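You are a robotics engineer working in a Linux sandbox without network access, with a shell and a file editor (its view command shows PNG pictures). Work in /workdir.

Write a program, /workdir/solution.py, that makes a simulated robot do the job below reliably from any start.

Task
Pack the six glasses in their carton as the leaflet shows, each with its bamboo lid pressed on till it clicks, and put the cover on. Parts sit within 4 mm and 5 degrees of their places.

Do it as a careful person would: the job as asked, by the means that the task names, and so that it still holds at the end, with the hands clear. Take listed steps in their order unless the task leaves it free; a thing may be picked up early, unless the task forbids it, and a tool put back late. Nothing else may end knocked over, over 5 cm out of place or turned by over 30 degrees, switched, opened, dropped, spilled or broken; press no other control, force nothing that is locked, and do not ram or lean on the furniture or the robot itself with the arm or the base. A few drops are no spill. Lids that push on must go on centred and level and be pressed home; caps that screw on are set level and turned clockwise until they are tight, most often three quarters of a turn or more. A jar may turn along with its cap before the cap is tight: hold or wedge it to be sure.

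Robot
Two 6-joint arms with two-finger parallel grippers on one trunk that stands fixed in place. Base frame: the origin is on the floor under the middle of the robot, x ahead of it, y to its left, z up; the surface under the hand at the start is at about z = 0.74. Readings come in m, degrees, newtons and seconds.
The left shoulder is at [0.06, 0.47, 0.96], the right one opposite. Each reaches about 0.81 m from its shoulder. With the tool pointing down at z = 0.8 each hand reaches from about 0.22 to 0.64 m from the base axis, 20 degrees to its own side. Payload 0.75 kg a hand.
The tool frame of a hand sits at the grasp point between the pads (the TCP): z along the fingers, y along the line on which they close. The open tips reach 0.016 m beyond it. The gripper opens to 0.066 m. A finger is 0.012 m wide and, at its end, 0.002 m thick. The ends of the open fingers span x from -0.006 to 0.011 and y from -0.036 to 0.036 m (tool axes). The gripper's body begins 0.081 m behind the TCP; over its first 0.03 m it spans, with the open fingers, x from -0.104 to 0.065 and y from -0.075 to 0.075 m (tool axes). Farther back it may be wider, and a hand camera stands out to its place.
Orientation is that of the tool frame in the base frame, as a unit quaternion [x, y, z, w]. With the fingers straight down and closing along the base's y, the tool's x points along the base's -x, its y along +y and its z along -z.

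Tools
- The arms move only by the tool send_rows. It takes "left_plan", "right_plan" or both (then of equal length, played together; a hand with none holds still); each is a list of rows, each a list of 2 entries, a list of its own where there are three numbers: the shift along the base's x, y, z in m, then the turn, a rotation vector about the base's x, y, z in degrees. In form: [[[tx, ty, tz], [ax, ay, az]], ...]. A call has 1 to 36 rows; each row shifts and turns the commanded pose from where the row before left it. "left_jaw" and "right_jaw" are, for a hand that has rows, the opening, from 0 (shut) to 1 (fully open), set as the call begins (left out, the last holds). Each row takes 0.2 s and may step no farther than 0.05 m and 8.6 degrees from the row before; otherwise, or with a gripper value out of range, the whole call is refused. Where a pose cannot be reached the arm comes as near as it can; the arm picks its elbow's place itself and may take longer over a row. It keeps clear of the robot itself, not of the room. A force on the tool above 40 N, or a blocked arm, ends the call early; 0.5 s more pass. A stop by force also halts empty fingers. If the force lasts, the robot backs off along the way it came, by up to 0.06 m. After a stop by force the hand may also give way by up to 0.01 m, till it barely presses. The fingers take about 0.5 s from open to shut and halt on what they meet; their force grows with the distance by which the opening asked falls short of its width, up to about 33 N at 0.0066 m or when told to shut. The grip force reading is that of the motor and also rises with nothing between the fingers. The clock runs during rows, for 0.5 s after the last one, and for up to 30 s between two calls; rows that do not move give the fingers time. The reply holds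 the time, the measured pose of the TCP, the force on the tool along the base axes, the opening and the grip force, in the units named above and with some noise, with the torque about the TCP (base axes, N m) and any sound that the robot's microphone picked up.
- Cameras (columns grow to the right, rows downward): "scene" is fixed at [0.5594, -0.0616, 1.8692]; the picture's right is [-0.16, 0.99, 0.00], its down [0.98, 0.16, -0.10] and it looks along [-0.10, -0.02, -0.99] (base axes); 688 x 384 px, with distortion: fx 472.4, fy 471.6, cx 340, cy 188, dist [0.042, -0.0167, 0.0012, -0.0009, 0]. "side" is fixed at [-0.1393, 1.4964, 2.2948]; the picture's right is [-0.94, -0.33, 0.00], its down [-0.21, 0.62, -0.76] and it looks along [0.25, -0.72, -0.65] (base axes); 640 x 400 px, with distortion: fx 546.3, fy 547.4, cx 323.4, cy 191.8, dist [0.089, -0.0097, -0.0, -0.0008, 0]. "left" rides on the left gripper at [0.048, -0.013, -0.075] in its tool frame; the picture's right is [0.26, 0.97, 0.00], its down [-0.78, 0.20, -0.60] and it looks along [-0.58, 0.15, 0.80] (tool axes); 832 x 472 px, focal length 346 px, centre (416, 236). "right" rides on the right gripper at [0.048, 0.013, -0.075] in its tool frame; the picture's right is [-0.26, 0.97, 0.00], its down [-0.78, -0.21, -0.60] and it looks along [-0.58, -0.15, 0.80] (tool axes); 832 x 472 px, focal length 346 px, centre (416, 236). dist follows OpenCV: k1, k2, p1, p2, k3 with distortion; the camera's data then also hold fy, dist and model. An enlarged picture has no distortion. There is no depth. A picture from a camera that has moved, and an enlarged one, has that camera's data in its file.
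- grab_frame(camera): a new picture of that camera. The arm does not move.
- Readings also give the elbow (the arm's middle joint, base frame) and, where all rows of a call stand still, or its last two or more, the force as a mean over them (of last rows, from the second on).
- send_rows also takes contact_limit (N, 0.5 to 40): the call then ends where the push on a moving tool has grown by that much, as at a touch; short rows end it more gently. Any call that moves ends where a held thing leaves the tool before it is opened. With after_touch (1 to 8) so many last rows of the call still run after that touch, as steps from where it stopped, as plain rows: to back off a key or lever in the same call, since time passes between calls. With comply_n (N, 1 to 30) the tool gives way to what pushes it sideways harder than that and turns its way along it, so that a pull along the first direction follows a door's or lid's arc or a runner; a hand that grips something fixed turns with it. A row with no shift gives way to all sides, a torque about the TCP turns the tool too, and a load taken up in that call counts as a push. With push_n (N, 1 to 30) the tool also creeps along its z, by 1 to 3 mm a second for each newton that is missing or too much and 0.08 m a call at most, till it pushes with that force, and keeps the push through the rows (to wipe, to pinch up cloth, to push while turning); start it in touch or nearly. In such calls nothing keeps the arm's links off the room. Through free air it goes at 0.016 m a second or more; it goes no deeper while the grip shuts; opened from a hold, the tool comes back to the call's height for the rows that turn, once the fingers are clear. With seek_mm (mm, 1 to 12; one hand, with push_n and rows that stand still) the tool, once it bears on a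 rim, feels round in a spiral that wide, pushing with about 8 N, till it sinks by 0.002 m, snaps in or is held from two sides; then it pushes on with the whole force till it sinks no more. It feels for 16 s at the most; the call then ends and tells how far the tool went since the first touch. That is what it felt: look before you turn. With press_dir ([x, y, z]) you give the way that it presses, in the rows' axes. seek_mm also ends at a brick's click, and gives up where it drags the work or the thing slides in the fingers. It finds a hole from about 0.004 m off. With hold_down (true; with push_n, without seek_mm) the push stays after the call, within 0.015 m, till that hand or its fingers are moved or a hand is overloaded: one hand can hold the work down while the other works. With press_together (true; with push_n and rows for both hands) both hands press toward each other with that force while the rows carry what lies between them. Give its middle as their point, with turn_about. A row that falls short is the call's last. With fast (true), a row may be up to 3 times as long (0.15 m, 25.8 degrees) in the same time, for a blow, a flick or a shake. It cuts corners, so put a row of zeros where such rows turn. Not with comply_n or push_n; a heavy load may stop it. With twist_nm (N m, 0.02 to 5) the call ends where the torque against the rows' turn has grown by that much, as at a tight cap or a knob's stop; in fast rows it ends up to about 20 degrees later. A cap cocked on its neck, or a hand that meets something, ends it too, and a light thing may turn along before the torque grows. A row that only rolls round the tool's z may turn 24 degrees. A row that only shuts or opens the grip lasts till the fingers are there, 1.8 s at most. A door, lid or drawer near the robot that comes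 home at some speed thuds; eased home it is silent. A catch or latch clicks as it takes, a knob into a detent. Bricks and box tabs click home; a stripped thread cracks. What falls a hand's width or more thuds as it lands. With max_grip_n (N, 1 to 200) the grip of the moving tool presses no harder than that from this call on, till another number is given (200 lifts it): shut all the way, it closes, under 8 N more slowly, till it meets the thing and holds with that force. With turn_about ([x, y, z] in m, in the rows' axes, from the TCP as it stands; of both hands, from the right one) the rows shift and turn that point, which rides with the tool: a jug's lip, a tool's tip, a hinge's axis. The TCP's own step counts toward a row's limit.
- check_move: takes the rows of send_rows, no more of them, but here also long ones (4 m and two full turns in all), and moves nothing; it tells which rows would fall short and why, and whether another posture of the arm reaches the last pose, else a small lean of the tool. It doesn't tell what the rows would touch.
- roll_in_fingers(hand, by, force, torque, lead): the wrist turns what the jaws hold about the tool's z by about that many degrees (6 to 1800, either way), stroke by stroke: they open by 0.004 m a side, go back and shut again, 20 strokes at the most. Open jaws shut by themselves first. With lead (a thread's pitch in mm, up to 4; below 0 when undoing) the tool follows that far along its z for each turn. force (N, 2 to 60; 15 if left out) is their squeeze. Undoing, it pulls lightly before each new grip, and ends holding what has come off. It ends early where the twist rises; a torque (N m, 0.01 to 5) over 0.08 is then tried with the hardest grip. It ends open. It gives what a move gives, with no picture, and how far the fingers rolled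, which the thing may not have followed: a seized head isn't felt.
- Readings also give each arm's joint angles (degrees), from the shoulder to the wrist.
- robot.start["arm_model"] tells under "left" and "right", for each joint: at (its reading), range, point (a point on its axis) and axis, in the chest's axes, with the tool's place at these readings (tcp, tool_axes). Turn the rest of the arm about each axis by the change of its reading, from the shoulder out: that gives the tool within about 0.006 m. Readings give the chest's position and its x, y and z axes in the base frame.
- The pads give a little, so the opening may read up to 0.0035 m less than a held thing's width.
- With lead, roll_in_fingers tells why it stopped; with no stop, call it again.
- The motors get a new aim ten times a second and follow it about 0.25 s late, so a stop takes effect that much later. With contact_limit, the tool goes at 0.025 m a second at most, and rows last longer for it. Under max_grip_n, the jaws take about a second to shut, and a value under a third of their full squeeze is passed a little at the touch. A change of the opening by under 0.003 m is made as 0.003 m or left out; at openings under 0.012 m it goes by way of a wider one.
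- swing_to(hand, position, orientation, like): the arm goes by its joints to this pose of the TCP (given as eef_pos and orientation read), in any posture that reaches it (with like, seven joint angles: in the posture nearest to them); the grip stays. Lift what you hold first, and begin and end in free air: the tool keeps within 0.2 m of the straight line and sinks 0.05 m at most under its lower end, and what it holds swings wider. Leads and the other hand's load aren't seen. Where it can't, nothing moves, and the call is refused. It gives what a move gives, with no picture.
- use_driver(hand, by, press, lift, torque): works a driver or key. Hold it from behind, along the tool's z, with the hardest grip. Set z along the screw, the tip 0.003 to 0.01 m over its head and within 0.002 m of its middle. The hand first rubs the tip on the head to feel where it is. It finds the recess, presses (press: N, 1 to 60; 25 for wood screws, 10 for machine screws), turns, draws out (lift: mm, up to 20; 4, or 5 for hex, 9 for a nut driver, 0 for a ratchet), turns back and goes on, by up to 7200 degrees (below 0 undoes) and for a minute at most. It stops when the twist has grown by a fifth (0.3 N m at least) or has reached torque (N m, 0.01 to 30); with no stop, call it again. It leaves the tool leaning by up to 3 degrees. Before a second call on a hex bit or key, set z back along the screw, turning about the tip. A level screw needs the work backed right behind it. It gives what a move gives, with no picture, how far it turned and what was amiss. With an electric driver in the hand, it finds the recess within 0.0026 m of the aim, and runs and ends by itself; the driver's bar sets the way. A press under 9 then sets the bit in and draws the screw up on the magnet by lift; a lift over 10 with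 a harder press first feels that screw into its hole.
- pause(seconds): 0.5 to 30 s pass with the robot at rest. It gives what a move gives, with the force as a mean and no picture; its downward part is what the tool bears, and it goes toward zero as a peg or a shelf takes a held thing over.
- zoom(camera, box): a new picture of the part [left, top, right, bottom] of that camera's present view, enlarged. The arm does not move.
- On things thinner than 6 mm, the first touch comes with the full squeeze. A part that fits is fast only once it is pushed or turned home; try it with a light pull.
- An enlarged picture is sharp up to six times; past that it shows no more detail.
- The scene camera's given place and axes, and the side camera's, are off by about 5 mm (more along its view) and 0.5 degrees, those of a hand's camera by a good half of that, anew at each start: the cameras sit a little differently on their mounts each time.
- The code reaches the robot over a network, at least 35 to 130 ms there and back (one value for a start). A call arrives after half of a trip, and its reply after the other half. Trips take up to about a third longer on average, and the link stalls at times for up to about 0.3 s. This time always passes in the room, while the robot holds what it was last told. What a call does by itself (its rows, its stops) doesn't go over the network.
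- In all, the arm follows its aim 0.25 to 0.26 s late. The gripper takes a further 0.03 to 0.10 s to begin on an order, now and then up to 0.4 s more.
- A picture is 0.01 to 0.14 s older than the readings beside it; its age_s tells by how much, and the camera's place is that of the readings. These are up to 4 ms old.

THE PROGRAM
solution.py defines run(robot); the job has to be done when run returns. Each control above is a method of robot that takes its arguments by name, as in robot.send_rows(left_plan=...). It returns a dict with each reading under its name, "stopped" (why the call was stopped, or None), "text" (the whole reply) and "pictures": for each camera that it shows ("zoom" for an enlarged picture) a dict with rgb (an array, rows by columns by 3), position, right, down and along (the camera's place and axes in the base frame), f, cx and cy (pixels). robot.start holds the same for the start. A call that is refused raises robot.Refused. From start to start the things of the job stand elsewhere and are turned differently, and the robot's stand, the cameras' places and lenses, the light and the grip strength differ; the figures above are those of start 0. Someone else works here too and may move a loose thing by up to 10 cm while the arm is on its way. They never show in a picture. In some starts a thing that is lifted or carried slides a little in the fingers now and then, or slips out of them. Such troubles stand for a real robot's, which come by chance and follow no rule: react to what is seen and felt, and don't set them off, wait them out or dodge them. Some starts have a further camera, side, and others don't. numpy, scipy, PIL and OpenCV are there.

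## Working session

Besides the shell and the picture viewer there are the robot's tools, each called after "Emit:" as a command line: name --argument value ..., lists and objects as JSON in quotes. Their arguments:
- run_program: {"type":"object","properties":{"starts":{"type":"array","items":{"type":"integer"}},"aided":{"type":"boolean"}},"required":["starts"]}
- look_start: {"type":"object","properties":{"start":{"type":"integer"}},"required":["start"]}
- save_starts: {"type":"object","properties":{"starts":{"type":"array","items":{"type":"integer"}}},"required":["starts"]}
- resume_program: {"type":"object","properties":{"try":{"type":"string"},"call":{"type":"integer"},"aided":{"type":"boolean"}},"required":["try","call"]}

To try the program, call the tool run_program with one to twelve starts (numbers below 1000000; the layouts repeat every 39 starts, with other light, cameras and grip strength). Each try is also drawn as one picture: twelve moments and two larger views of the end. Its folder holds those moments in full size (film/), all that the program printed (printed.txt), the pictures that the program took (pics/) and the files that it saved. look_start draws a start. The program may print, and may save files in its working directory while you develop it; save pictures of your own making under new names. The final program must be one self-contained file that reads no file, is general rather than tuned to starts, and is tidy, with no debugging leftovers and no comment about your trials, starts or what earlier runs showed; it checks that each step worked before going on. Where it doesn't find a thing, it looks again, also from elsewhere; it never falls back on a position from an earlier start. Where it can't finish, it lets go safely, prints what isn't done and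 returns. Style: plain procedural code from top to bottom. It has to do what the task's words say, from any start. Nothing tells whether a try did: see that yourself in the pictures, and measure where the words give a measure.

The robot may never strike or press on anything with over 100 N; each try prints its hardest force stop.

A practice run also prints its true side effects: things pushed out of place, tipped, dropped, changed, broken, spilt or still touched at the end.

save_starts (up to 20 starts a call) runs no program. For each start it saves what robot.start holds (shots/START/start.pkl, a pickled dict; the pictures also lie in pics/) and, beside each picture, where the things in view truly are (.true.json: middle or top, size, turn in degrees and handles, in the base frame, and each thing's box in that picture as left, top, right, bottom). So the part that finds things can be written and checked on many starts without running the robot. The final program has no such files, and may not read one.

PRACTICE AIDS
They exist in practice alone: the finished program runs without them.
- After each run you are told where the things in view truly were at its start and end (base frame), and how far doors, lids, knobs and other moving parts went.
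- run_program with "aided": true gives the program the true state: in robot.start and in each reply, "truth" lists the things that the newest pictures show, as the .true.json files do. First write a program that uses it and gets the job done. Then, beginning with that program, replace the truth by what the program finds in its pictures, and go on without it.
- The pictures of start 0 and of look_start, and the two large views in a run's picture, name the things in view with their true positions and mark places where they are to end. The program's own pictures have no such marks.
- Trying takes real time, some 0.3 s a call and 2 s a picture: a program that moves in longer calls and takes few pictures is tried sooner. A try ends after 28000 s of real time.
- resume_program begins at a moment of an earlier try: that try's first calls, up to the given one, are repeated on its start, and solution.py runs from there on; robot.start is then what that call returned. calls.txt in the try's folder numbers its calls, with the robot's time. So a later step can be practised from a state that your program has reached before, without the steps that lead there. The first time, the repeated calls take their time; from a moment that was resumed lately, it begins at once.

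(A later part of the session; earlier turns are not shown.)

```bash
cd /workdir; ls; wc -l src/*.py dev/*.py; cat mk.sh; ls runs | tail -20; df -h . | tail -1
```

```text
__pycache__
dev
mk.sh
pics
runs
sheet.py
shots
solution.py
src
start0
summ.py
t1.py
v
   132 src/a_base.py
   153 src/b_shapes.py
   152 src/c_filter.py
   202 src/d_vision.py
   147 src/e_search.py
   122 src/f_motion.py
   177 src/g_plan.py
   294 src/h_steps.py
    23 dev/a5.py
    12 dev/a6.py
    29 dev/a7.py
    20 dev/a8.py
    14 dev/b1.py
    25 dev/b2.py
    51 dev/b3.py
    18 dev/b4.py
    69 dev/b5.py
    11 dev/c1.py
    17 dev/c2.py
    11 dev/c3.py
    14 dev/c4.py
    35 dev/c5.py
    14 dev/c6.py
    34 dev/devlog.py
    27 dev/e1.py
    18 dev/e2.py
    41 dev/e3.py
    18 dev/e4.py
    30 dev/e5.py
    25 dev/e6.py
    20 dev/e7.py
    42 dev/kin.py
    48 dev/lib.py
    21 dev/m1.py
    48 dev/mot.py
    10 dev/ov.py
    11 dev/rp.py
    23 dev/util.py
   102 dev/vis0.py
  2260 total
#!/bin/bash
# mk.sh STOP [run label]
cd /workdir; cat src/[a-z]_*.py dev/devlog.py ${MAIN:-dev/m1.py} > solution.py
echo "STOP='$1'" >> solution.py
if [ -n "$2" ]; then echo "RESUME=('$2','$3')" >> solution.py; grep "===== $3" runs/$2/trace.txt; else echo "RESUME=None" >> solution.py; fi
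python3 -m py_compile solution.py
003_start6
004_start6
005_start0
007_start0
008_start20
008_start8
010_start20
010_start30
010_start7
011_start0
011_start7
014_start7
015_start7
016_start0
016_start28
016_start7
/dev/vda        252G  3.4G   78G   5% /
```

```bash
cd /workdir; cat src/a_base.py src/b_shapes.py
```

```text
"""Packs the dividers, straws, brush and six lidded glasses into the carton and puts the cover on.

Every thing has an edge model. Each picture is fitted to these models, and one Kalman filter keeps the
poses of the things together with the errors of the cameras and of the arms' joint readings.
Lengths are in metres and angles in degrees, but for the models' measures, which are in millimetres.
"""
from functools import lru_cache

import cv2
import numpy as np
from scipy.spatial import ConvexHull
from scipy.spatial.transform import Rotation

TABLE_Z = 0.740
TRAY_Z = 0.745
SIDE = {"left": 1, "right": -1}
OTHER = {"left": "right", "right": "left"}
MM = 0.001

STATE = {}      # the robot, its last readings and commands, the filter
THINGS = {}     # name -> kind, shape, parent frame, pose in that frame, place in the filter


class Unfinished(Exception):
    """The job cannot be carried on."""


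class Mishap(Exception):
    """A step has gone wrong, but may be tried again."""


# ---------------------------------------------------------------- poses

def turn(vector):
    """Rotation matrix of a rotation vector in radians."""
    return cv2.Rodrigues(np.asarray(vector, float))[0]


def turn_vector(matrix):
    return Rotation.from_matrix(matrix).as_rotvec()


def about_y(angle):
    return turn([0, np.radians(angle), 0])


def about_z(angle):
    return turn([0, 0, np.radians(angle)])


def pose(rotation=np.eye(3), position=(0, 0, 0)):
    result = np.eye(4)
    result[:3, :3] = rotation
    result[:3, 3] = position
    return result


def inverse(frame):
    return pose(frame[:3, :3].T, -frame[:3, :3].T @ frame[:3, 3])


def apply(frame, points):
    return np.asarray(points) @ frame[:3, :3].T + frame[:3, 3]


def raised(frame, height):
    return pose(frame[:3, :3], frame[:3, 3] + [0, 0, height])


def heading(vector):
    return np.degrees(np.arctan2(vector[1], vector[0]))


def lean(frame):
    """Angle between a frame's z axis and the vertical."""
    return np.degrees(np.arccos(np.clip(frame[2, 2], -1, 1)))


def apart(a, b):
    """Distance and angle between two poses."""
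    return (np.linalg.norm(a[:3, 3] - b[:3, 3]),
            np.degrees(np.linalg.norm(turn_vector(a[:3, :3].T @ b[:3, :3]))))


def tool_pose(position, yaw=0.0, tilt=0.0):
    """Fingers down, then tilted toward the heading yaw; they close across that heading."""
    return pose(about_z(yaw) @ about_y(-tilt) @ np.diag([-1.0, 1.0, -1.0]), position)


# ---------------------------------------------------------------- arm kinematics

UPPER_ARM = np.array([0.06, 0.0, 0.3])
FOREARM = 0.3
HAND = 0.2
PAD = np.array([3, 0, 9.5]) * MM        # the middle of the pads in the tool frame
STIFFNESS = np.array([1.2, 3.6, 4.6, 1.25, 2.3, 0.2])      # of the joints, in N m per degree


def shoulder(hand):
    return np.array([0.06, 0.47 * SIDE[hand], 0.96])


def chain(hand, joints):
    """Tool pose, and a point and the direction of each of the six axes."""
    sign = -SIDE[hand]
    waist = about_z(sign * joints[0])
    upper = waist @ about_y(joints[1])
    fore = upper @ about_y(joints[2])
    rolled = fore @ about_z(sign * joints[3])
    bent = rolled @ about_y(joints[4])
    start = shoulder(hand)
    elbow = start + upper @ UPPER_ARM
    wrist = elbow + FOREARM * fore[:, 2]
    tool = pose(bent @ about_z(sign * joints[5]), wrist + HAND * bent[:, 2])
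    axes = [sign * waist[:, 2], waist[:, 1], upper[:, 1], sign * fore[:, 2], rolled[:, 1], sign * bent[:, 2]]
    return tool, np.array([start, start, elbow, wrist, wrist, wrist]), np.array(axes)


def joints_for(hand, tool):
    """Joint angles with the elbow up; out of reach, the arm is stretched toward the pose."""
    sign = -SIDE[hand]
    wrist = tool[:3, 3] - HAND * tool[:3, 2] - shoulder(hand)
    upper, slant = np.linalg.norm(UPPER_ARM), np.arctan2(UPPER_ARM[0], UPPER_ARM[2])
    bend = np.arccos(np.clip((wrist @ wrist - upper ** 2 - FOREARM ** 2) / (2 * upper * FOREARM), -1, 1))
    lift = (np.arctan2(np.hypot(wrist[0], wrist[1]), wrist[2])
            - np.arctan2(FOREARM * np.sin(bend), upper + FOREARM * np.cos(bend)))
    rest = (about_z(heading(wrist)) @ about_y(np.degrees(lift + bend))).T @ tool[:3, :3]
    return np.degrees([sign * np.arctan2(wrist[1], wrist[0]), lift - slant, bend + slant,
                       sign * np.arctan2(rest[1, 2], rest[0, 2]), np.arccos(np.clip(rest[2, 2], -1, 1)),
                       sign * np.arctan2(rest[2, 1], -rest[2, 0])])


# ---------------------------------------------------------------- models of the things

CARD = (175, 140, 100)
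CARD_IN_SHADE = (125, 100, 70)
GREEN_CARD = (75, 135, 105)
TABLE_GREEN = (85, 125, 105)
BLUE = (52, 85, 150)
WHITE = (215, 215, 220)
ORANGE = (230, 105, 55)
BAMBOO = (195, 180, 110)
BLACK = (30, 30, 33)
FLOOR_GREY = (52, 54, 54)


def solid(corners, colour, sharp=True):
    """A convex body with sample points on its edges. Only sharp bodies are matched with pictures."""
    corners = np.array(corners, float) * MM
    hull = ConvexHull(corners)
    samples = []
    for face, (triangle, neighbours) in enumerate(zip(hull.simplices, hull.neighbors)):
        for k, other in enumerate(neighbours):
            normal_a, normal_b = hull.equations[face, :3], hull.equations[other, :3]
            if other > face and normal_a @ normal_b < 0.99999:
                a, b = corners[np.delete(triangle, k)]
                length = np.linalg.norm(b - a)
                count = int(np.clip(length / (2.5 * MM), 1, 80))
                points = a + np.outer(np.arange(count) + 0.5, b - a) / count
                samples.append(np.c_[points, np.tile(np.r_[(b - a) / length, normal_a, normal_b], (count, 1))])
    centre = (corners.min(0) + corners.max(0)) / 2
    return dict(planes=np.unique(hull.equations.round(7), axis=0), samples=np.vstack(samples), corners=corners,
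                centre=centre, radius=np.linalg.norm(corners - centre, axis=1).max(),
                colour=colour, sharp=sharp)


def block(xs, ys, zs, colour, sharp=True):
    return solid([(x, y, z) for x in xs for y in ys for z in zs], colour, sharp)


def plate(outline, colour):
    return solid([(x, y, z) for x, z in outline for y in (-1.5, 1.5)], colour)


def lathed(profile, colour, sharp=True):
    angles = np.radians(np.arange(0, 360, 7.5 if profile[0][0] > 15 else 18))
    return solid([(r * np.cos(a), r * np.sin(a), z) for r, z in profile for a in angles], colour, sharp)


def walls(inner_x, inner_y, thickness, height, colour):
    x, y = inner_x + thickness, inner_y + thickness
    return ([block((s * inner_x, s * x), (-y, y), (0, height), colour) for s in (1, -1)]
            + [block((-x, x), (s * inner_y, s * y), (0, height), colour) for s in (1, -1)])


def shape_of(solids):
    sharp = [s["samples"] for s in solids if s["sharp"]]
    corners = np.vstack([s["corners"] for s in solids])
    return dict(solids=solids, edges=np.vstack(sharp) if sharp else np.zeros((0, 12)), corners=corners,
                points=np.vstack([corners] + [s["samples"][::2, :3] for s in solids]),
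                radius=np.linalg.norm(corners, axis=1).max())


def carton_solids():
    ribs = [block((s * 93, s * 89), (y, y + 3), (3, 55), CARD, False) for s in (1, -1) for y in (-18.5, -11.5)]
    ribs += [block((x + d, x + d + 3), (-75, -71), (3, 30), CARD, False) for x in (31.5, -31.5) for d in (-5, 2)]
    return (walls(93, 75, 3, 78, CARD) + walls(93, 75, 7.5, 55, CARD) + ribs
            + [block((-95, 95), (48, 51), (0, 78), CARD), block((64, 67), (49, 77), (0, 78), CARD),
               block((-95, 95), (-77, 77), (0, 4), CARD_IN_SHADE, False)])


def long_divider_solids():
    solids = [plate([(x * s, z) for x, z in ((90, 0), (92, 2), (92, 40)) for s in (1, -1)], CARD),
              plate([(x * s, z) for x, z in ((29.3, 30), (29.3, 76), (25.5, 80)) for s in (1, -1)], CARD)]
    return solids + [plate([(s * x, z) for x, z in ((33.7, 30), (33.7, 76), (37.5, 80), (90, 80), (92, 78), (92, 30))],
                           CARD) for s in (1, -1)]


def short_divider_solids():
    solids = [plate([(x * s, z) for x, z in ((60.5, 40), (60.5, 78), (58.5, 80)) for s in (1, -1)], CARD)]
    return solids + [plate([(s * x, z) for x, z in ((2.2, 50), (2.2, 4), (6, 0), (58.5, 0), (60.5, 2), (60.5, 50))],
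                           CARD) for s in (1, -1)]


def cover_solids():
    return ([block((-100.5, 100.5), (-82.5, 82.5), (0, 76), CARD), block((-45, 45), (-8, 8), (94, 102.5), WHITE, False)]
            + [block((s * 35, s * 45), (-8, 8), (74, 96), WHITE, False) for s in (1, -1)])


def glass_shape():
    """Glass hides nothing; what shows of it is the dark ring of its rim."""
    shape = shape_of([lathed([(26, 0), (28, 2), (28, 99), (26.5, 103), (26.5, 112)], None, False)])
    a = np.radians(np.arange(0, 360, 3))
    ring = np.c_[GLASS_RIM[0] * np.cos(a), GLASS_RIM[0] * np.sin(a), GLASS_RIM[1] + 0 * a] * MM
    up, out = np.tile([0, 0, 1], (len(a), 1)), np.c_[np.cos(a), np.sin(a), 0 * a]
    shape["edges"] = np.c_[ring, np.cross(up, out), up, out]
    return shape


FINGER = [(-1.6, 0, 15.5), (8, 0, 15.5), (-1.2, 2.4, 15.5), (8, 2.4, 15.5),
          (-21.2, 5.3, -40), (19.5, 5.3, -40), (-17, 25.5, -40), (19.5, 25.5, -40)]


@lru_cache(maxsize=None)
def gripper_shape(opening):
    """The hand in its tool frame; the opening is in millimetres."""
    solids = [block((-18, 20), (-75, 75), (-111, -81), BLACK, False),
              block((-25, 25), (-25, 25), (-215, -105), BLACK, False),
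              block((-104, -20), (-28, 28), (-155, -92), BLACK, False),
              block((20, 66), (-32, 32), (-112, -74), BLACK, False)]
    for s in (1, -1):
        solids.append(solid([(x, s * (y + opening / 2), z) for x, y, z in FINGER], BLACK))
        solids.append(solid([(x, s * (y + opening / 2), z) for y in (5, 28) for x, z in
                             ((-23, -38), (22, -38), (33, -56), (33, -82), (-30, -82), (-30, -58))], BLACK, False))
    return shape_of(solids)


def room_shape(table_edge):
    """The table from its near edge on, and the beam that carries the arms."""
    return shape_of([block((table_edge, 1100), (-900, 900), (700, 740), TABLE_GREEN, False),
                     block((-80, 185), (-600, 600), (760, 835), FLOOR_GREY, False)])


GLASS_RIM = (25.5, 111.0)

# shape; height of the top face; colour weights that set this face off; turn after which it looks the same
KINDS = {
    "tray": dict(shape=shape_of(walls(171, 151, 4, 15, BLUE) + [block((-173, 173), (-153, 153), (0, 5), BLUE, False)]),
                 top=15, tint=(0, -1, 1), period=180, count=2),
    "leaflet": dict(shape=shape_of([solid([(x, y + d, z) for x in (-210, 210) for y, z in ((-74, 0), (74, 257))
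                                           for d in (0, 3)], WHITE)]),
                    top=0, tint=(1, 0, 0), period=360, count=1),
    "carton": dict(shape=shape_of(carton_solids()), top=78, tint=(1, 0, 0), period=360, count=1),
    "cover": dict(shape=shape_of(cover_solids()), top=76, tint=(1, 0, 0), period=180, count=1),
    "long divider": dict(shape=shape_of(long_divider_solids()), top=80, tint=(1, 0, 0), period=180, count=1),
    "short divider": dict(shape=shape_of(short_divider_solids()), top=80, tint=(1, 0, 0), period=180, count=2),
    "straw box": dict(shape=shape_of([block((-76, 76), (-10, 10), (0, 100), GREEN_CARD)]),
                      top=100, tint=(0, 1, 0), period=180, count=1),
    "brush tube": dict(shape=shape_of([lathed([(10.25, 0), (10.25, 100)], ORANGE),
                                       lathed([(10.6, 98), (10.6, 111.5), (10.1, 112)], WHITE)]),
                       top=112, tint=(1, 0, 0), period=0, count=1),
    "glass": dict(shape=glass_shape(), top=GLASS_RIM[1], tint=(1, 1, 1), period=0, count=6),
    "lid": dict(shape=shape_of([lathed([(27.5, 9), (27.5, 16.6), (27.1, 17)], BAMBOO),
                                lathed([(24, 0), (24, 10)], FLOOR_GREY, False),
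                                lathed([(4.5, 16), (4.5, 17.05)], BLACK, False)]),
                top=17, tint=(1, 0, -1), period=0, count=6),
}
SCENERY = ("tray", "leaflet")      # these are only roughly modelled, and never moved


def names_of(kind):
    count = KINDS[kind]["count"]
    return [kind] if count == 1 else [f"{kind} {number + 1}" for number in range(count)]
```

```bash
cd /workdir; cat src/c_filter.py src/d_vision.py
```

```text
# ---------------------------------------------------------------- the filter

def spread(shift, angle):
    """Six standard deviations from millimetres and degrees, each one number or three."""
    return np.r_[np.broadcast_to(shift, 3) * MM, np.radians(np.broadcast_to(angle, 3))]


def new_slot(sigma):
    """Adds six errors to the filter and returns their place in it."""
    size = len(STATE["mean"])
    STATE["mean"] = np.r_[STATE["mean"], np.zeros(6)]
    STATE["cov"] = np.pad(STATE["cov"], (0, 6))
    slot = slice(size, size + 6)
    STATE["cov"][slot, slot] = np.diag(sigma ** 2)
    return slot


def forget(slot, sigma, keep=0.0):
    """Lets errors fade to the share keep, and makes up for the rest with fresh doubt."""
    STATE["mean"][slot] *= keep
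    STATE["cov"][slot, :] *= keep
    STATE["cov"][:, slot] *= keep
    STATE["cov"][slot, slot] += (1 - keep ** 2) * np.diag(sigma ** 2)


def add_thing(name, kind, base, sigma, parent=None):
    slot = THINGS[name]["slot"] if name in THINGS else new_slot(sigma)
    forget(slot, sigma)
    THINGS[name] = dict(kind=kind, shape=KINDS[kind]["shape"] if kind in KINDS else None,
                        parent=parent, base=base, slot=slot, known=True)


def offset(slot):
    error = STATE["mean"][slot]
    return pose(turn(error[3:]), error[:3])


def true_joints(hand):
    return STATE["joints"][hand] + np.degrees(STATE["mean"][STATE["joint slot"][hand]])


def place(name):
    """The best estimate of a thing's pose in the base frame."""
    thing = THINGS[name]
    if name in SIDE:
        return chain(name, true_joints(name))[0] @ offset(thing["slot"])
    local = thing["base"] @ offset(thing["slot"])
    return place(thing["parent"]) @ local if thing["parent"] else local


def frame_twists(frame, point):
    """How a point shifts and turns, in base axes, with small errors in the axes of a frame."""
    axes = frame[:3, :3]
    return np.block([[axes, np.cross(axes.T, point - frame[:3, 3]).T], [np.zeros((3, 3)), axes]])


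def twists(name, point):
    """How a point that rides with a thing shifts and turns with each error in the filter."""
    if name is None:
        return np.zeros((6, len(STATE["mean"])))
    result = twists(THINGS[name]["parent"], point)
    result[:, THINGS[name]["slot"]] = frame_twists(place(name), point)
    if name in SIDE:
        _, pivots, axes = chain(name, true_joints(name))
        result[:, STATE["joint slot"][name]] = np.c_[np.cross(axes, point - pivots), axes].T
    return result


def attach(name, parent):
    """From now on the thing rides with parent: a hand, another thing or, with None, the table."""
    thing, frame = THINGS[name], place(name)
    change = np.eye(len(STATE["mean"]))
    change[thing["slot"]] = (frame_twists(frame, frame[:3, 3]).T
                             @ (twists(name, frame[:3, 3]) - twists(parent, frame[:3, 3])))
    STATE["cov"] = change @ STATE["cov"] @ change.T
    STATE["mean"][thing["slot"]] = 0
    thing.update(parent=parent, base=inverse(place(parent)) @ frame if parent else frame)


def doubt(name, shift):
    """Allows that a thing has moved by about so many millimetres, in the ways that it is free to."""
    thing = THINGS[name]
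    spin = 0.7 if KINDS[thing["kind"]]["period"] else 0.001
    if thing["parent"] in SIDE:
        origin = thing["base"][:3, 3]
        ways = (frame_twists(thing["base"], origin).T @ frame_twists(pose(position=PAD), origin)
                * spread((1, 0.08, 1), (0.06, 0.7, 0.06)))
    elif thing["parent"] is None or thing["kind"] == "glass":
        ways = np.diag(spread((1, 1, 0.01), (0.005, 0.005, spin)))
    else:
        ways = np.diag(spread(1, (0.7, 0.7, spin)))
    STATE["cov"][thing["slot"], thing["slot"]] += shift ** 2 * ways @ ways.T


def reset(name, frame, parent, shift):
    """Drops what was known of a thing: it is at this pose in the frame of parent, give or take the shift."""
    add_thing(name, THINGS[name]["kind"], frame, spread(0.15, (0.1, 0.1, 0.1)), parent)
    doubt(name, shift)


def take_readings(reply):
    """Notes where the arms are read to be. What the joint offsets leave unexplained fades as they move."""
    STATE["reply"] = reply
    for hand in SIDE:
        read = pose(Rotation.from_quat(reply[hand + "_orientation"]).as_matrix(), reply[hand + "_eef_pos"])
        joints = joints_for(hand, read)
        travel = np.abs(joints - STATE["joints"].get(hand, joints)).max()
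        forget(THINGS[hand]["slot"], spread(0.4, 0.15), np.exp(-travel / 20))
        slot = STATE["joint slot"][hand]
        STATE["cov"][slot, slot] += np.eye(6) * np.radians(0.004) ** 2 * travel
        STATE["read"][hand], STATE["joints"][hand] = read, joints
        THINGS[hand]["shape"] = gripper_shape(round(reply[hand + "_width"] / MM * 2) / 2)


def camera_pose(picture):
    axes = np.array([picture["right"], picture["down"], picture["along"]]).T
    return pose(Rotation.from_matrix(axes).as_matrix(), picture["position"])


def start_filter(robot):
    STATE.clear()
    THINGS.clear()
    STATE.update(robot=robot, mean=np.zeros(0), cov=np.zeros((0, 0)), joints={}, read={}, lens={},
                 random=np.random.default_rng(0))
    STATE["jitter"] = new_slot(spread(1, 1))
    STATE["joint slot"] = {hand: new_slot(np.radians([0.7, 0.8, 0.8, 2.2, 1.5, 2.2])) for hand in SIDE}
    for hand in SIDE:
        add_thing(hand, "hand", None, spread(0.4, 0.15))
    take_readings(robot.start)
    add_thing("room", "room", np.eye(4), spread(0.01, 0.001))
    THINGS["room"]["shape"] = room_shape(200)
    for kind in KINDS:
        for name in names_of(kind):
            add_thing(name, kind, np.eye(4), spread(1, 1))
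            THINGS[name]["known"] = False
    for camera, picture in robot.start["pictures"].items():
        STATE["lens"][camera] = picture
        if camera in SIDE:
            mount = inverse(STATE["read"][camera]) @ camera_pose(picture)
            add_thing(camera + " camera", "camera", mount, spread((2.2, 2.2, 4), 0.22), camera)
        else:
            add_thing(camera + " camera", "camera", camera_pose(picture), spread((5, 5, 10), 0.5))


def saved_filter():
    return STATE["mean"].copy(), STATE["cov"].copy()


def restore_filter(saved):
    STATE["mean"], STATE["cov"] = saved[0].copy(), saved[1].copy()


# ---------------------------------------------------------------- fitting a model to a picture

def project(picture, camera, points):
    local = apply(inverse(camera), points)
    depth = np.maximum(local[:, 2:], 0.005)
    return local[:, :2] / depth * picture["f"] + [picture["cx"] - 0.5, picture["cy"] - 0.5]


def rays_through(picture, camera, pixels):
    rays = np.c_[(pixels - [picture["cx"] - 0.5, picture["cy"] - 0.5]) / picture["f"], np.ones(len(pixels))]
    return rays @ camera[:3, :3].T / np.linalg.norm(rays, axis=1, keepdims=True)


def sample(picture, pixels):
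    """Log colours at pixels; their differences do not depend on exposure or colour cast."""
    if "log" not in picture:
        picture["log"] = np.log(cv2.GaussianBlur(picture["rgb"].astype(np.float32), (0, 0), 0.6) + 12)
    pixels = np.clip(pixels, -10, 10000).astype(np.float32)
    return cv2.remap(picture["log"], pixels[..., 0], pixels[..., 1], cv2.INTER_LINEAR, borderMode=cv2.BORDER_REPLICATE)


@lru_cache(maxsize=64)
def arm_shape(hand, joints):
    _, pivots, axes = chain(hand, joints)
    links = []
    for a, b, across, half in ((pivots[1], pivots[2], axes[1], 0.045), (pivots[2], pivots[3], axes[2], 0.035)):
        over = np.cross(across, b - a) / np.linalg.norm(b - a)
        links.append(solid([(end + half * (i * across + j * over)) / MM
                            for end in (a, b) for i in (1, -1) for j in (1, -1)], BLACK, False))
    return shape_of(links)


def bodies(ignore=()):
    """Pose and solid of every part of every known thing and of the arms."""
    result = []
    for name, thing in THINGS.items():
        if thing["shape"] and thing["known"] and name not in ignore:
            frame = place(name)
            result += [(frame, s) for s in thing["shape"]["solids"]]
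            if name in SIDE:
                result += [(np.eye(4), s) for s in arm_shape(name, tuple(true_joints(name).round()))["solids"]]
    return result


def cast(eye, rays):
    """Distance to the first body on each ray, and the log colour expected there in light from above."""
    depth = np.full(len(rays), 9.0)
    colour = np.tile(np.array(FLOOR_GREY, float), (len(rays), 1))
    for frame, body in bodies():
        toward = apply(frame, body["centre"]) - eye
        cone = toward @ toward - body["radius"] ** 2
        near = np.flatnonzero(rays @ toward > (np.sqrt(cone) if cone > 0 else -9))
        if len(near) == 0 or body["colour"] is None:
            continue
        normals = body["planes"][:, :3] @ frame[:3, :3].T
        slope = rays[near] @ normals.T + 1e-12
        reach = (normals @ (frame[:3, 3] - eye) - body["planes"][:, 3]) / slope
        entries = np.where(slope < 0, reach, -9)
        entry = entries.max(1)
        hit = (entry > 0) & (entry < np.where(slope > 0, reach, 9).min(1)) & (entry < depth[near])
        light = 0.45 + 0.55 * np.maximum(normals[entries[hit].argmax(1), 2], 0)
        depth[near[hit]] = entry[hit]
        colour[near[hit]] = np.outer(light, body["colour"])
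    return depth, np.log(colour + 12)


def expected_edges(name, picture):
    """The edge samples of a thing that should show: points, pixels, normals and colour steps."""
    frame, camera = place(name) @ offset(STATE["jitter"]), place(picture["camera"])
    eye = camera[:3, 3]
    edges = THINGS[name]["shape"]["edges"]
    view = apply(inverse(frame), eye) - edges[:, :3]
    front_a, front_b = (view * edges[:, 6:9]).sum(1) > 0, (view * edges[:, 9:]).sum(1) > 0
    crease = (edges[:, 6:9] * edges[:, 9:]).sum(1) < 0.9
    edges = edges[np.where(crease, front_a | front_b, front_a != front_b)]
    pixels = project(picture, camera, apply(frame, edges[:, :3]))
    edges = edges[((pixels > 3) & (pixels < np.array(picture["rgb"].shape[1::-1]) - 4)).all(1)]
    edges = edges[::len(edges) // 700 + 1]
    points = apply(frame, edges[:, :3])
    pixels = project(picture, camera, points)
    along = project(picture, camera, points + 1e-5 * edges[:, 3:6] @ frame[:3, :3].T) - pixels
    normals = along[:, ::-1] * [-1, 1] / (np.linalg.norm(along, axis=1, keepdims=True) + 1e-12)
    probes = np.vstack([pixels, pixels + 1.5 * normals, pixels - 1.5 * normals])
    depth, colour = cast(eye, rays_through(picture, camera, probes))
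    depth, colour = depth.reshape(3, -1), colour.reshape(3, -1, 3)
    distance = np.linalg.norm(points - eye, axis=1)
    steps = colour[1] - colour[2]
    shows = (depth[0] > distance - 0.7 * MM) & (depth.min(0) > distance - 15 * MM)
    if THINGS[name]["kind"] != "glass":
        shows &= np.linalg.norm(steps, axis=1) > 0.4
    return points[shows], pixels[shows], normals[shows], steps[shows]


def seen_edges(picture, pixels, normals, steps, reach, ring_width):
    """Offsets along the normals, and weights, of the best matches in the picture for each edge sample."""
    gap = ring_width or 1
    offsets = np.arange(-reach - gap, reach + gap + 1)
    lines = pixels[:, None] + offsets[:, None] * normals[:, None]
    tangents = (normals[:, ::-1] * [1, -1])[:, None]
    profile = sum(sample(picture, lines + k * tangents) for k in (-1.3, 0, 1.3)) / 3
    after, before = profile[:, 2 * gap:], profile[:, :-2 * gap]
    if ring_width:
        middle = profile[:, gap:-gap].mean(2)
        signal = (after.mean(2) + before.mean(2)) / 2 - middle
        weight = (np.minimum(after.mean(2), before.mean(2)) - middle - 0.03) / 0.15
    else:
        size = np.linalg.norm(steps, axis=1)[:, None]
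        signal = np.einsum("ijk,ik->ij", after - before, steps) / size
        agreement = signal / (np.linalg.norm(after - before, axis=2) + 1e-6)
        weight = np.minimum((signal - 0.06) / (0.15 * size), (agreement - 0.3) / 0.4)
    left, centre, right = signal[:, :-2], signal[:, 1:-1], signal[:, 2:]
    weight = np.clip(weight[:, 1:-1], 0, 1) * ((centre >= left) & (centre > right))
    where = offsets[gap + 1:-gap - 1] + 0.5 * (left - right) / np.minimum(left - 2 * centre + right, -1e-6)
    best = np.argsort(-weight * (1 + centre), axis=1)[:, :min(2 + reach // 4, 8)]
    return np.take_along_axis(where, best, 1), np.take_along_axis(weight, best, 1)


def align(slopes, where, weight, centre, cov, blur, tries, worth):
    """The small motion that best lays the edges on their matches, annealed from many starting guesses."""
    firmness = np.linalg.inv(cov)
    share = min(1.0, worth / len(slopes))
    guesses = np.zeros((tries, 6))
    guesses[1:] = centre + 1.3 * STATE["random"].standard_normal((tries - 1, 6)) @ np.linalg.cholesky(cov).T
    products = (slopes[:, :, None] * slopes[:, None]).reshape(-1, 36)
    while True:
        for _ in range(2):
            near = weight * np.exp(-0.5 * ((where - (guesses @ slopes.T)[:, :, None]) / blur) ** 2)
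            total = near.sum(2)
            trust = share / blur ** 2 / (total + 0.15)
            information = ((trust * total) @ products).reshape(-1, 6, 6)
            pull = (trust * (near * where).sum(2)) @ slopes + firmness @ centre
            guesses = np.linalg.solve(information + firmness, pull[..., None])[..., 0]
        surprise = np.einsum("ij,jk,ik->i", guesses - centre, firmness, guesses - centre)
        order = np.argsort(surprise / 2 - share * np.log(total + 0.15).sum(1))
        if blur <= 0.6:
            return guesses[order[0]], information[order[0]], surprise[order[0]]
        guesses = guesses[order[:len(order) // 2 + 1]]
        blur = max(0.6, 0.65 * blur)


def fit(name, picture, least=0.55, near=False):
    """Fits a thing to a picture and, if the share least of its edges match, corrects the filter.

    Returns that share, or None where too little of the thing is in view. With near, the edges are
    only sought close to where they are expected.
    """
    kind = THINGS[name]["kind"]
    forget(STATE["jitter"], spread(0.15, 0.1))
    prior, cov = STATE["mean"].copy(), STATE["cov"]
    for stage in (1 if near else 0, 1, 2):
        points, pixels, normals, steps = expected_edges(name, picture)
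        if len(points) < 16:
            STATE["mean"] = prior
            return None
        frame, camera = place(name), place(picture["camera"])
        pivot = points.mean(0)
        relative = twists(name, pivot) - twists(picture["camera"], pivot)
        relative[:, STATE["jitter"]] = frame_twists(frame, pivot)
        relative_cov = relative @ cov @ relative.T
        shifts = np.array([((project(picture, camera, points + 1e-6 * axis) - pixels) * normals).sum(1)
                           for axis in np.eye(3)]).T / 1e-6
        slopes = np.c_[shifts, np.cross(points - pivot, shifts)]
        doubt_px = np.sqrt(np.percentile(np.einsum("ij,jk,ik->i", slopes, relative_cov, slopes), 90))
        reach = int(min(3.5 * doubt_px + 4, (70, 8, 4)[stage]))
        ring_width = int(np.median(np.linalg.norm(shifts, axis=1)) * 1.3 * MM + 1.5) if kind == "glass" else 0
        where, weight = seen_edges(picture, pixels, normals, steps, reach, ring_width)
        centre = relative @ (prior - STATE["mean"])
        tries = int(np.clip(8 * doubt_px, 1, 120)) if stage == 0 else 1
        blur = np.clip(doubt_px / 2, 1.2, (6, 2, 1.2)[stage])
        some = slice(None, None, 1 + (len(points) * tries) // 20000)
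        motion, information, surprise = align(slopes[some], where[some], weight[some], centre, relative_cov,
                                              blur, tries, 1 if kind in SCENERY else 60)
        gain = cov @ relative.T @ np.linalg.inv(relative_cov)
        STATE["mean"] = prior + gain @ (motion - centre)
    share = (weight * (np.abs(where - (slopes @ motion)[:, None]) < 1.2)).max(1).mean()
    STATE["last fit"] = (len(points), share, surprise, doubt_px)  # DEV
    if share < least or surprise > 40:
        STATE["mean"] = prior
        return share if surprise <= 40 else 0.0
    remaining = np.linalg.inv(np.linalg.inv(relative_cov) + information)
    STATE["cov"] = cov - gain @ (relative_cov - remaining) @ gain.T
    STATE["cov"] = (STATE["cov"] + STATE["cov"].T) / 2
    STATE["mean"][STATE["jitter"]] = 0
    return share


def follow(name, picture, least=0.55, shift=4):
    """Like fit, but takes the thing as shifted where that explains the picture clearly better."""
    before, count = saved_filter(), len(expected_edges(name, picture)[0])
    share = fit(name, picture, least)
    if share is not None and share < 0.88:
        at_rest, better = saved_filter(), max(least, share + 0.06 + 7 / count)
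        restore_filter(before)
        doubt(name, shift)
        shifted = fit(name, picture, better)
        if shifted and shifted >= better:
            trace("   shifted", name, "%.2f" % share)  # DEV
            return shifted
        restore_filter(at_rest)
    return share
```

```bash
cd /workdir; cat src/e_search.py src/f_motion.py
```

```text
# ---------------------------------------------------------------- taking pictures and searching them

def zoomed(camera, box):
    picture = STATE["robot"].zoom(camera=camera, box=[int(round(b)) for b in box])["pictures"]["zoom"]
    return dict(picture, camera=camera + " camera")


def wide_picture(camera, low, high):
    """A sharp picture of the table between the corners low and high, pieced together from enlargements."""
    lens, frame = STATE["lens"][camera], place(camera + " camera")
    size = np.array(lens["rgb"].shape[1::-1])
    corners = np.array([(x, y, z) for x in (low[0], high[0]) for y in (low[1], high[1]) for z in (TABLE_Z, 0.86)])
    outline = cv2.convexHull(project(lens, frame, corners).astype(np.float32))[:, 0]
    first, last = np.clip(outline.min(0), 0, size), np.clip(outline.max(0), 0, size)
    scale = np.clip(np.linalg.norm(corners.mean(0) - frame[:3, 3]) / lens["f"] / (0.9 * MM), 1.5, 6)
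    piece = size / scale
    last = np.minimum(np.maximum(last, first + piece), size)
    first = np.minimum(first, last - piece)
    result = dict(camera=camera + " camera", f=scale * lens["f"],
                  cx=scale * (lens["cx"] - first[0]), cy=scale * (lens["cy"] - first[1]))
    canvas = np.zeros((*(scale * (last - first))[::-1].astype(int), 3), np.uint8)
    lefts, tops = (np.linspace(a, b - p, int(np.ceil((b - a - p) / (0.92 * p) - 1e-6)) + 1)
                   for a, b, p in zip(first, last, piece))
    for corner in [np.array([left, top]) for top in tops for left in lefts]:
        box = (corner + piece * np.array([(0, 0), (1, 0), (1, 1), (0, 1)])).astype(np.float32)
        if cv2.intersectConvexConvex(outline, box)[0] > 0:
            part = zoomed(camera, [*corner, *(corner + piece)])
            k = result["f"] / part["f"]
            warp = np.array([[k, 0, result["cx"] - 0.5 - k * (part["cx"] - 0.5)],
                             [0, k, result["cy"] - 0.5 - k * (part["cy"] - 0.5)]])
            cv2.warpAffine(part["rgb"], warp, canvas.shape[1::-1], canvas, cv2.INTER_CUBIC, cv2.BORDER_TRANSPARENT)
    result["rgb"] = canvas
    note("picture", result)  # DEV
    return result


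def top_outline(kind):
    """Points on a kind's outline at the height of its top face, and the way in which its tint falls off there."""
    edges = KINDS[kind]["shape"]["edges"]
    edges = edges[(np.abs(edges[:, 2] - KINDS[kind]["top"] * MM) < 1e-4) & (np.abs(edges[:, 5]) < 0.01)]
    points, outward = edges[:, :2], edges[:, 6:8] + edges[:, 9:11]
    outward = outward / np.linalg.norm(outward, axis=1, keepdims=True)
    if kind == "glass":
        return np.vstack([points + 1.2 * MM * outward, points - 1.2 * MM * outward]), np.vstack([-outward, outward])
    outer = ((points * outward).sum(1) > 0) | (kind != "tray")
    return points[outer], outward[outer]


def likely_poses(kind, picture, low, high, count):
    """The upright poses between the corners low and high where the top outline matches best, with their scores."""
    about = KINDS[kind]
    points, outward = top_outline(kind)
    margin = int(np.linalg.norm(points, axis=1).max() / MM) + 4
    coarse = 4 if kind == "tray" else 2 if about["period"] else 1
    first = np.array(low) - margin * MM
    size = (np.subtract(high, low) / MM + 2 * margin).astype(int) // coarse * coarse
    support = TABLE_Z if kind in ("tray", "carton") else TRAY_Z
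    xs, ys = np.meshgrid(first[0] + MM * np.arange(size[0]), first[1] + MM * np.arange(size[1]))
    plane = np.c_[xs.ravel(), ys.ravel(), np.full(xs.size, support + about["top"] * MM)]
    pixels = project(picture, place(picture["camera"]), plane).reshape(*xs.shape, 2)
    tint = cv2.GaussianBlur(sample(picture, pixels) @ np.float32(about["tint"]), (0, 0), 2 if kind == "tray" else 0.7)
    slope = np.dstack(np.gradient(tint)[::-1])
    slope /= np.linalg.norm(slope, axis=2, keepdims=True) + 0.03
    slope[((pixels < 0) | (pixels > picture["rgb"].shape[1::-1])).any(2)] = 0
    slope = cv2.resize(slope, None, fx=1 / coarse, fy=1 / coarse, interpolation=cv2.INTER_AREA)
    half = margin // coarse
    best, best_angle = -1, 0
    for angle in np.arange(0, max(about["period"], 1), 2.0):
        spin = about_z(angle)[:2, :2].T
        columns, rows = np.round(points @ spin / (coarse * MM) + half).astype(int).T
        template = np.zeros((2 * half + 1, 2 * half + 1, 2), np.float32)
        np.add.at(template, (rows, columns), -outward @ spin / len(points))
        score = cv2.matchTemplate(slope, template, cv2.TM_CCORR)
        best_angle, best = np.where(score > best, angle, best_angle), np.maximum(score, best)
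    peaks = np.argwhere(best == cv2.dilate(best, np.ones((11, 11))))
    peaks = peaks[np.argsort(-best[tuple(peaks.T)])[:count]]
    return [(best[row, column], pose(about_z(best_angle[row, column]),
                                     [*(first + (np.array([column, row]) + half + 0.5) * coarse * MM - MM / 2), support]))
            for row, column in peaks]


def leaflet_poses(picture):
    """Poses of the leaflet with a corner of its foot at a corner of the largest white patch."""
    rgb, camera = picture["rgb"], place(picture["camera"])
    table = np.median(rgb[rgb[:, :, 1] > 1.15 * rgb[:, :, 0]], axis=0)
    white = ((rgb[:, :, 0] > 1.4 * table[0]) & (rgb[:, :, 2] > 1.25 * table[2])).astype(np.uint8)
    result = []
    for patch in sorted(cv2.findContours(white, cv2.RETR_EXTERNAL, cv2.CHAIN_APPROX_SIMPLE)[0], key=cv2.contourArea)[-2:]:
        rays = rays_through(picture, camera, cv2.approxPolyDP(cv2.convexHull(patch), 5, True)[:, 0])
        corners = camera[:3, 3] + rays * (TABLE_Z - camera[2, 3]) / rays[:, 2:]
        for a, b in zip(np.roll(corners, -1, 0), corners):
            if 0.15 < np.linalg.norm(b - a) < 0.46:
                result += [(0.8, pose(about_z(heading(b - a)), corner) @ pose(position=(x, 0.074, 0)))
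                           for corner, x in ((a, 0.21), (b, -0.21))]
    return result


def footprint(name, frame=None):
    """The outline of a thing on the table, in millimetres."""
    corners = apply(place(name) if frame is None else frame, THINGS[name]["shape"]["corners"])
    return cv2.convexHull((corners[:, :2] / MM).astype(np.float32))


def depth_in(name, point):
    """How far a point lies inside a thing's outline; negative outside."""
    return cv2.pointPolygonTest(footprint(name), (point[0] / MM, point[1] / MM), True) * MM


def standing(name, frame):
    """The frame set upright on the tray or the table under it."""
    on_tray = THINGS[name]["kind"] != "tray" and any(
        THINGS[tray]["known"] and depth_in(tray, frame[:2, 3]) > 0 for tray in names_of("tray"))
    return pose(about_z(heading(frame[:3, 0])), [*frame[:2, 3], TRAY_Z if on_tray else TABLE_Z])


def try_at(name, frame, picture):
    """Takes a thing as found if it fits the picture at this pose, where nothing else stands."""
    kind, outline = THINGS[name]["kind"], footprint(name, frame)
    for other, thing in THINGS.items():
        if (thing["kind"] in KINDS and thing["known"] and thing["parent"] is None
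                and (thing["kind"] == "tray") == (kind == "tray")
                and cv2.intersectConvexConvex(outline, footprint(other))[0] > 0.2 * cv2.contourArea(outline)):
            return 0
    reset(name, standing(name, frame), None, 30)
    share = fit(name, picture, 0.45, near=kind != "leaflet") or 0
    THINGS[name]["known"] = share >= 0.45
    return share


def search(picture, low, high):
    """Looks between the corners low and high for the things whose place is not known."""
    for kind in KINDS:
        missing = [name for name in names_of(kind) if not THINGS[name]["known"]]
        if not missing:
            continue
        ranked, before = [], saved_filter()
        for score, frame in leaflet_poses(picture) if kind == "leaflet" else likely_poses(kind, picture, low, high, 16):
            if score > 0.35 and (len(ranked) < len(missing) + 3 or ranked[len(missing) - 1][0] < score + 1):
                ranked = sorted(ranked + [(score + try_at(missing[0], frame, picture), frame, score)], key=lambda r: -r[0])
                THINGS[missing[0]]["known"] = False
                restore_filter(before)
        trace(kind, *["%.2f+%.2f" % (r[2], r[0] - r[2]) for r in ranked[:len(missing) + 2]])  # DEV
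        for merit, frame, _ in ranked:
            if missing and merit > 1.15 and try_at(missing[0], frame, picture) >= 0.45:
                missing.pop(0)


# ---------------------------------------------------------------- moving the arms

def call(control, **arguments):
    reply = getattr(STATE["robot"], control)(**arguments)
    take_readings(reply)
    note("call", control, arguments, reply)  # DEV
    return reply


def start_servo():
    """Per joint: how far the command has to lead for the arm's weight, and by how much more to beat friction."""
    STATE["command"] = {hand: None for hand in SIDE}
    STATE["lead"] = {hand: np.array([[0, -1.1, -0.3, 0, 0, 0], [0.12, 0.85, 0.28, 0.13, 0.18, 0.2]]).T for hand in SIDE}
    STATE["lead cov"] = {hand: np.tile(np.diag([0.3, 0.08]) ** 2, (6, 1, 1)) for hand in SIDE}


def read_joints_for(hand, tool):
    """What the joints will read when the tool truly is at this pose."""
    return (joints_for(hand, tool @ inverse(offset(THINGS[hand]["slot"])))
            - np.degrees(STATE["mean"][STATE["joint slot"][hand]]))


def anchor(hand):
    """Rows count from the last commanded pose, so this sets that pose to where the arm is."""
    tool = chain(hand, STATE["joints"][hand] + STATE["lead"][hand][:, 0])[0]
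    call("swing_to", hand=hand, position=tool[:3, 3].tolist(), like=list(STATE["reply"][hand + "_joint angles"]),
         orientation=Rotation.from_matrix(tool[:3, :3]).as_quat().tolist())
    STATE["command"][hand] = tool


def play(hand, commands):
    """Commands one set of joint angles after the other."""
    if STATE["command"][hand] is None:
        anchor(hand)
    rows, last = [], STATE["command"][hand]
    for joints in commands:
        goal = chain(hand, joints)[0]
        distance, angle = apart(last, goal)
        count = int(max(distance / 0.048, angle / 8.4)) + 1
        rows += count * [[((goal[:3, 3] - last[:3, 3]) / count).tolist(),
                          (np.degrees(turn_vector(goal[:3, :3] @ last[:3, :3].T)) / count).tolist()]]
        last = goal
    STATE["command"][hand] = last
    for first in range(0, len(rows), 36):
        stopped = call("send_rows", **{hand + "_plan": rows[first:first + 36]})["stopped"]
        if stopped:
            STATE["command"][hand] = None
            trace("STOPPED", hand, stopped)  # DEV
            raise Mishap(stopped)


def learn_lead(hand, direction, shortfall):
    scatter = (0.07, 0.13, 0.25, 0.11, 0.22, 0.13)
    for joint in np.flatnonzero(np.abs(direction) > 0.9):
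        cov, row = STATE["lead cov"][hand][joint], np.array([1, direction[joint]])
        gain = cov @ row / (row @ cov @ row + scatter[joint] ** 2)
        STATE["lead"][hand][joint] += gain * np.clip(shortfall[joint], -1, 1)
        cov += np.diag([0.02, 0.01]) ** 2 - np.outer(gain, row @ cov)
    STATE["lead"][hand][:, 1] = np.maximum(STATE["lead"][hand][:, 1], 0.03)


def move(hand, poses, free=True, push=0.0, point=None):
    """Goes through the poses, leading each joint by its friction, and ends with the joints at rest.

    With free, nothing is expected to touch, and what is left of the way corrects the leads.
    With push, the command runs on by as much as it takes to press straight down at the point with that force.
    """
    path = np.array([STATE["joints"][hand]] + [read_joints_for(hand, tool) for tool in poses])
    if push:
        _, pivots, axes = chain(hand, true_joints(hand))
        torque = np.cross(axes, point - pivots) @ [0, 0, -push]
        path = np.vstack([path, path[-1] + np.outer(eased(2 + int(push / 4)), torque / STIFFNESS)])
    directions = np.tanh(np.diff(path, axis=0) / 0.025)
    weight, friction = STATE["lead"][hand].T
    commands = list(path[1:] + weight + friction * directions)
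    commands = [path[0] + weight + friction * directions[0]] * (len(poses) > 1) + commands
    STATE["lead cov"][hand][:, 0, 0] += (np.array([0.1, 1, 0.6, 0.2, 0.3, 0.1]) * apart(place(hand), poses[-1])[0]) ** 2
    play(hand, commands + [commands[-1]] * 2 + [path[-1] + weight])
    if free and not push:
        learn_lead(hand, directions[-1], path[-1] - STATE["joints"][hand])


def eased(count):
    steps = np.arange(1, count + 1) / count
    return 0.5 * steps + 0.25 * (1 - np.cos(np.pi * steps))


def line(start, goal, step=0.012):
    """Poses on the straight way from start to goal, about a step apart."""
    distance, angle = apart(start, goal)
    spin = turn_vector(goal[:3, :3] @ start[:3, :3].T)
    return [pose(turn(share * spin) @ start[:3, :3], start[:3, 3] + share * (goal[:3, 3] - start[:3, 3]))
            for share in eased(int(max(distance / step, angle / (250 * step))) + 1)]


def arc(hand, start, goal, step=0.028):
    """Poses from start to goal, swinging round the shoulder and turning the way that the wrist can."""
    ends = []
    for tool in (start, goal):
        arm, yaw = tool[:3, 3] - shoulder(hand), heading(tool[:3, 1]) - 90
        ends.append(np.r_[heading(arm), np.hypot(arm[0], arm[1]), arm[2], (yaw - heading(arm) + 180) % 360 - 180,
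                          turn_vector(about_z(-yaw) @ tool[:3, :3] @ tool_pose((0, 0, 0))[:3, :3].T)])
    change = ends[1] - ends[0]
    length = max(apart(start, goal)[0] / step, (abs(change[0] + change[3]) + 57 * abs(change[5])) / (200 * step))
    return [pose(about_z(c[0] + c[3]) @ turn(c[4:]) @ tool_pose((0, 0, 0))[:3, :3],
                 shoulder(hand) + about_z(c[0]) @ [c[1], 0, c[2]])
            for c in ends[0] + np.outer(eased(int(length) + 1), change)]


def glide(hand, goal, step=0.008, **options):
    move(hand, line(place(hand), goal, step), **options)


def set_jaw(hand, opening, force=200):
    """Opens or shuts the fingers and returns the width at which they end."""
    if STATE["command"][hand] is None:
        anchor(hand)
    call("send_rows", **{hand + "_plan": [[[0, 0, 0], [0, 0, 0]]], hand + "_jaw": float(np.clip(opening / 0.066, 0, 1))},
         max_grip_n=force)
    return STATE["reply"][hand + "_width"]
```

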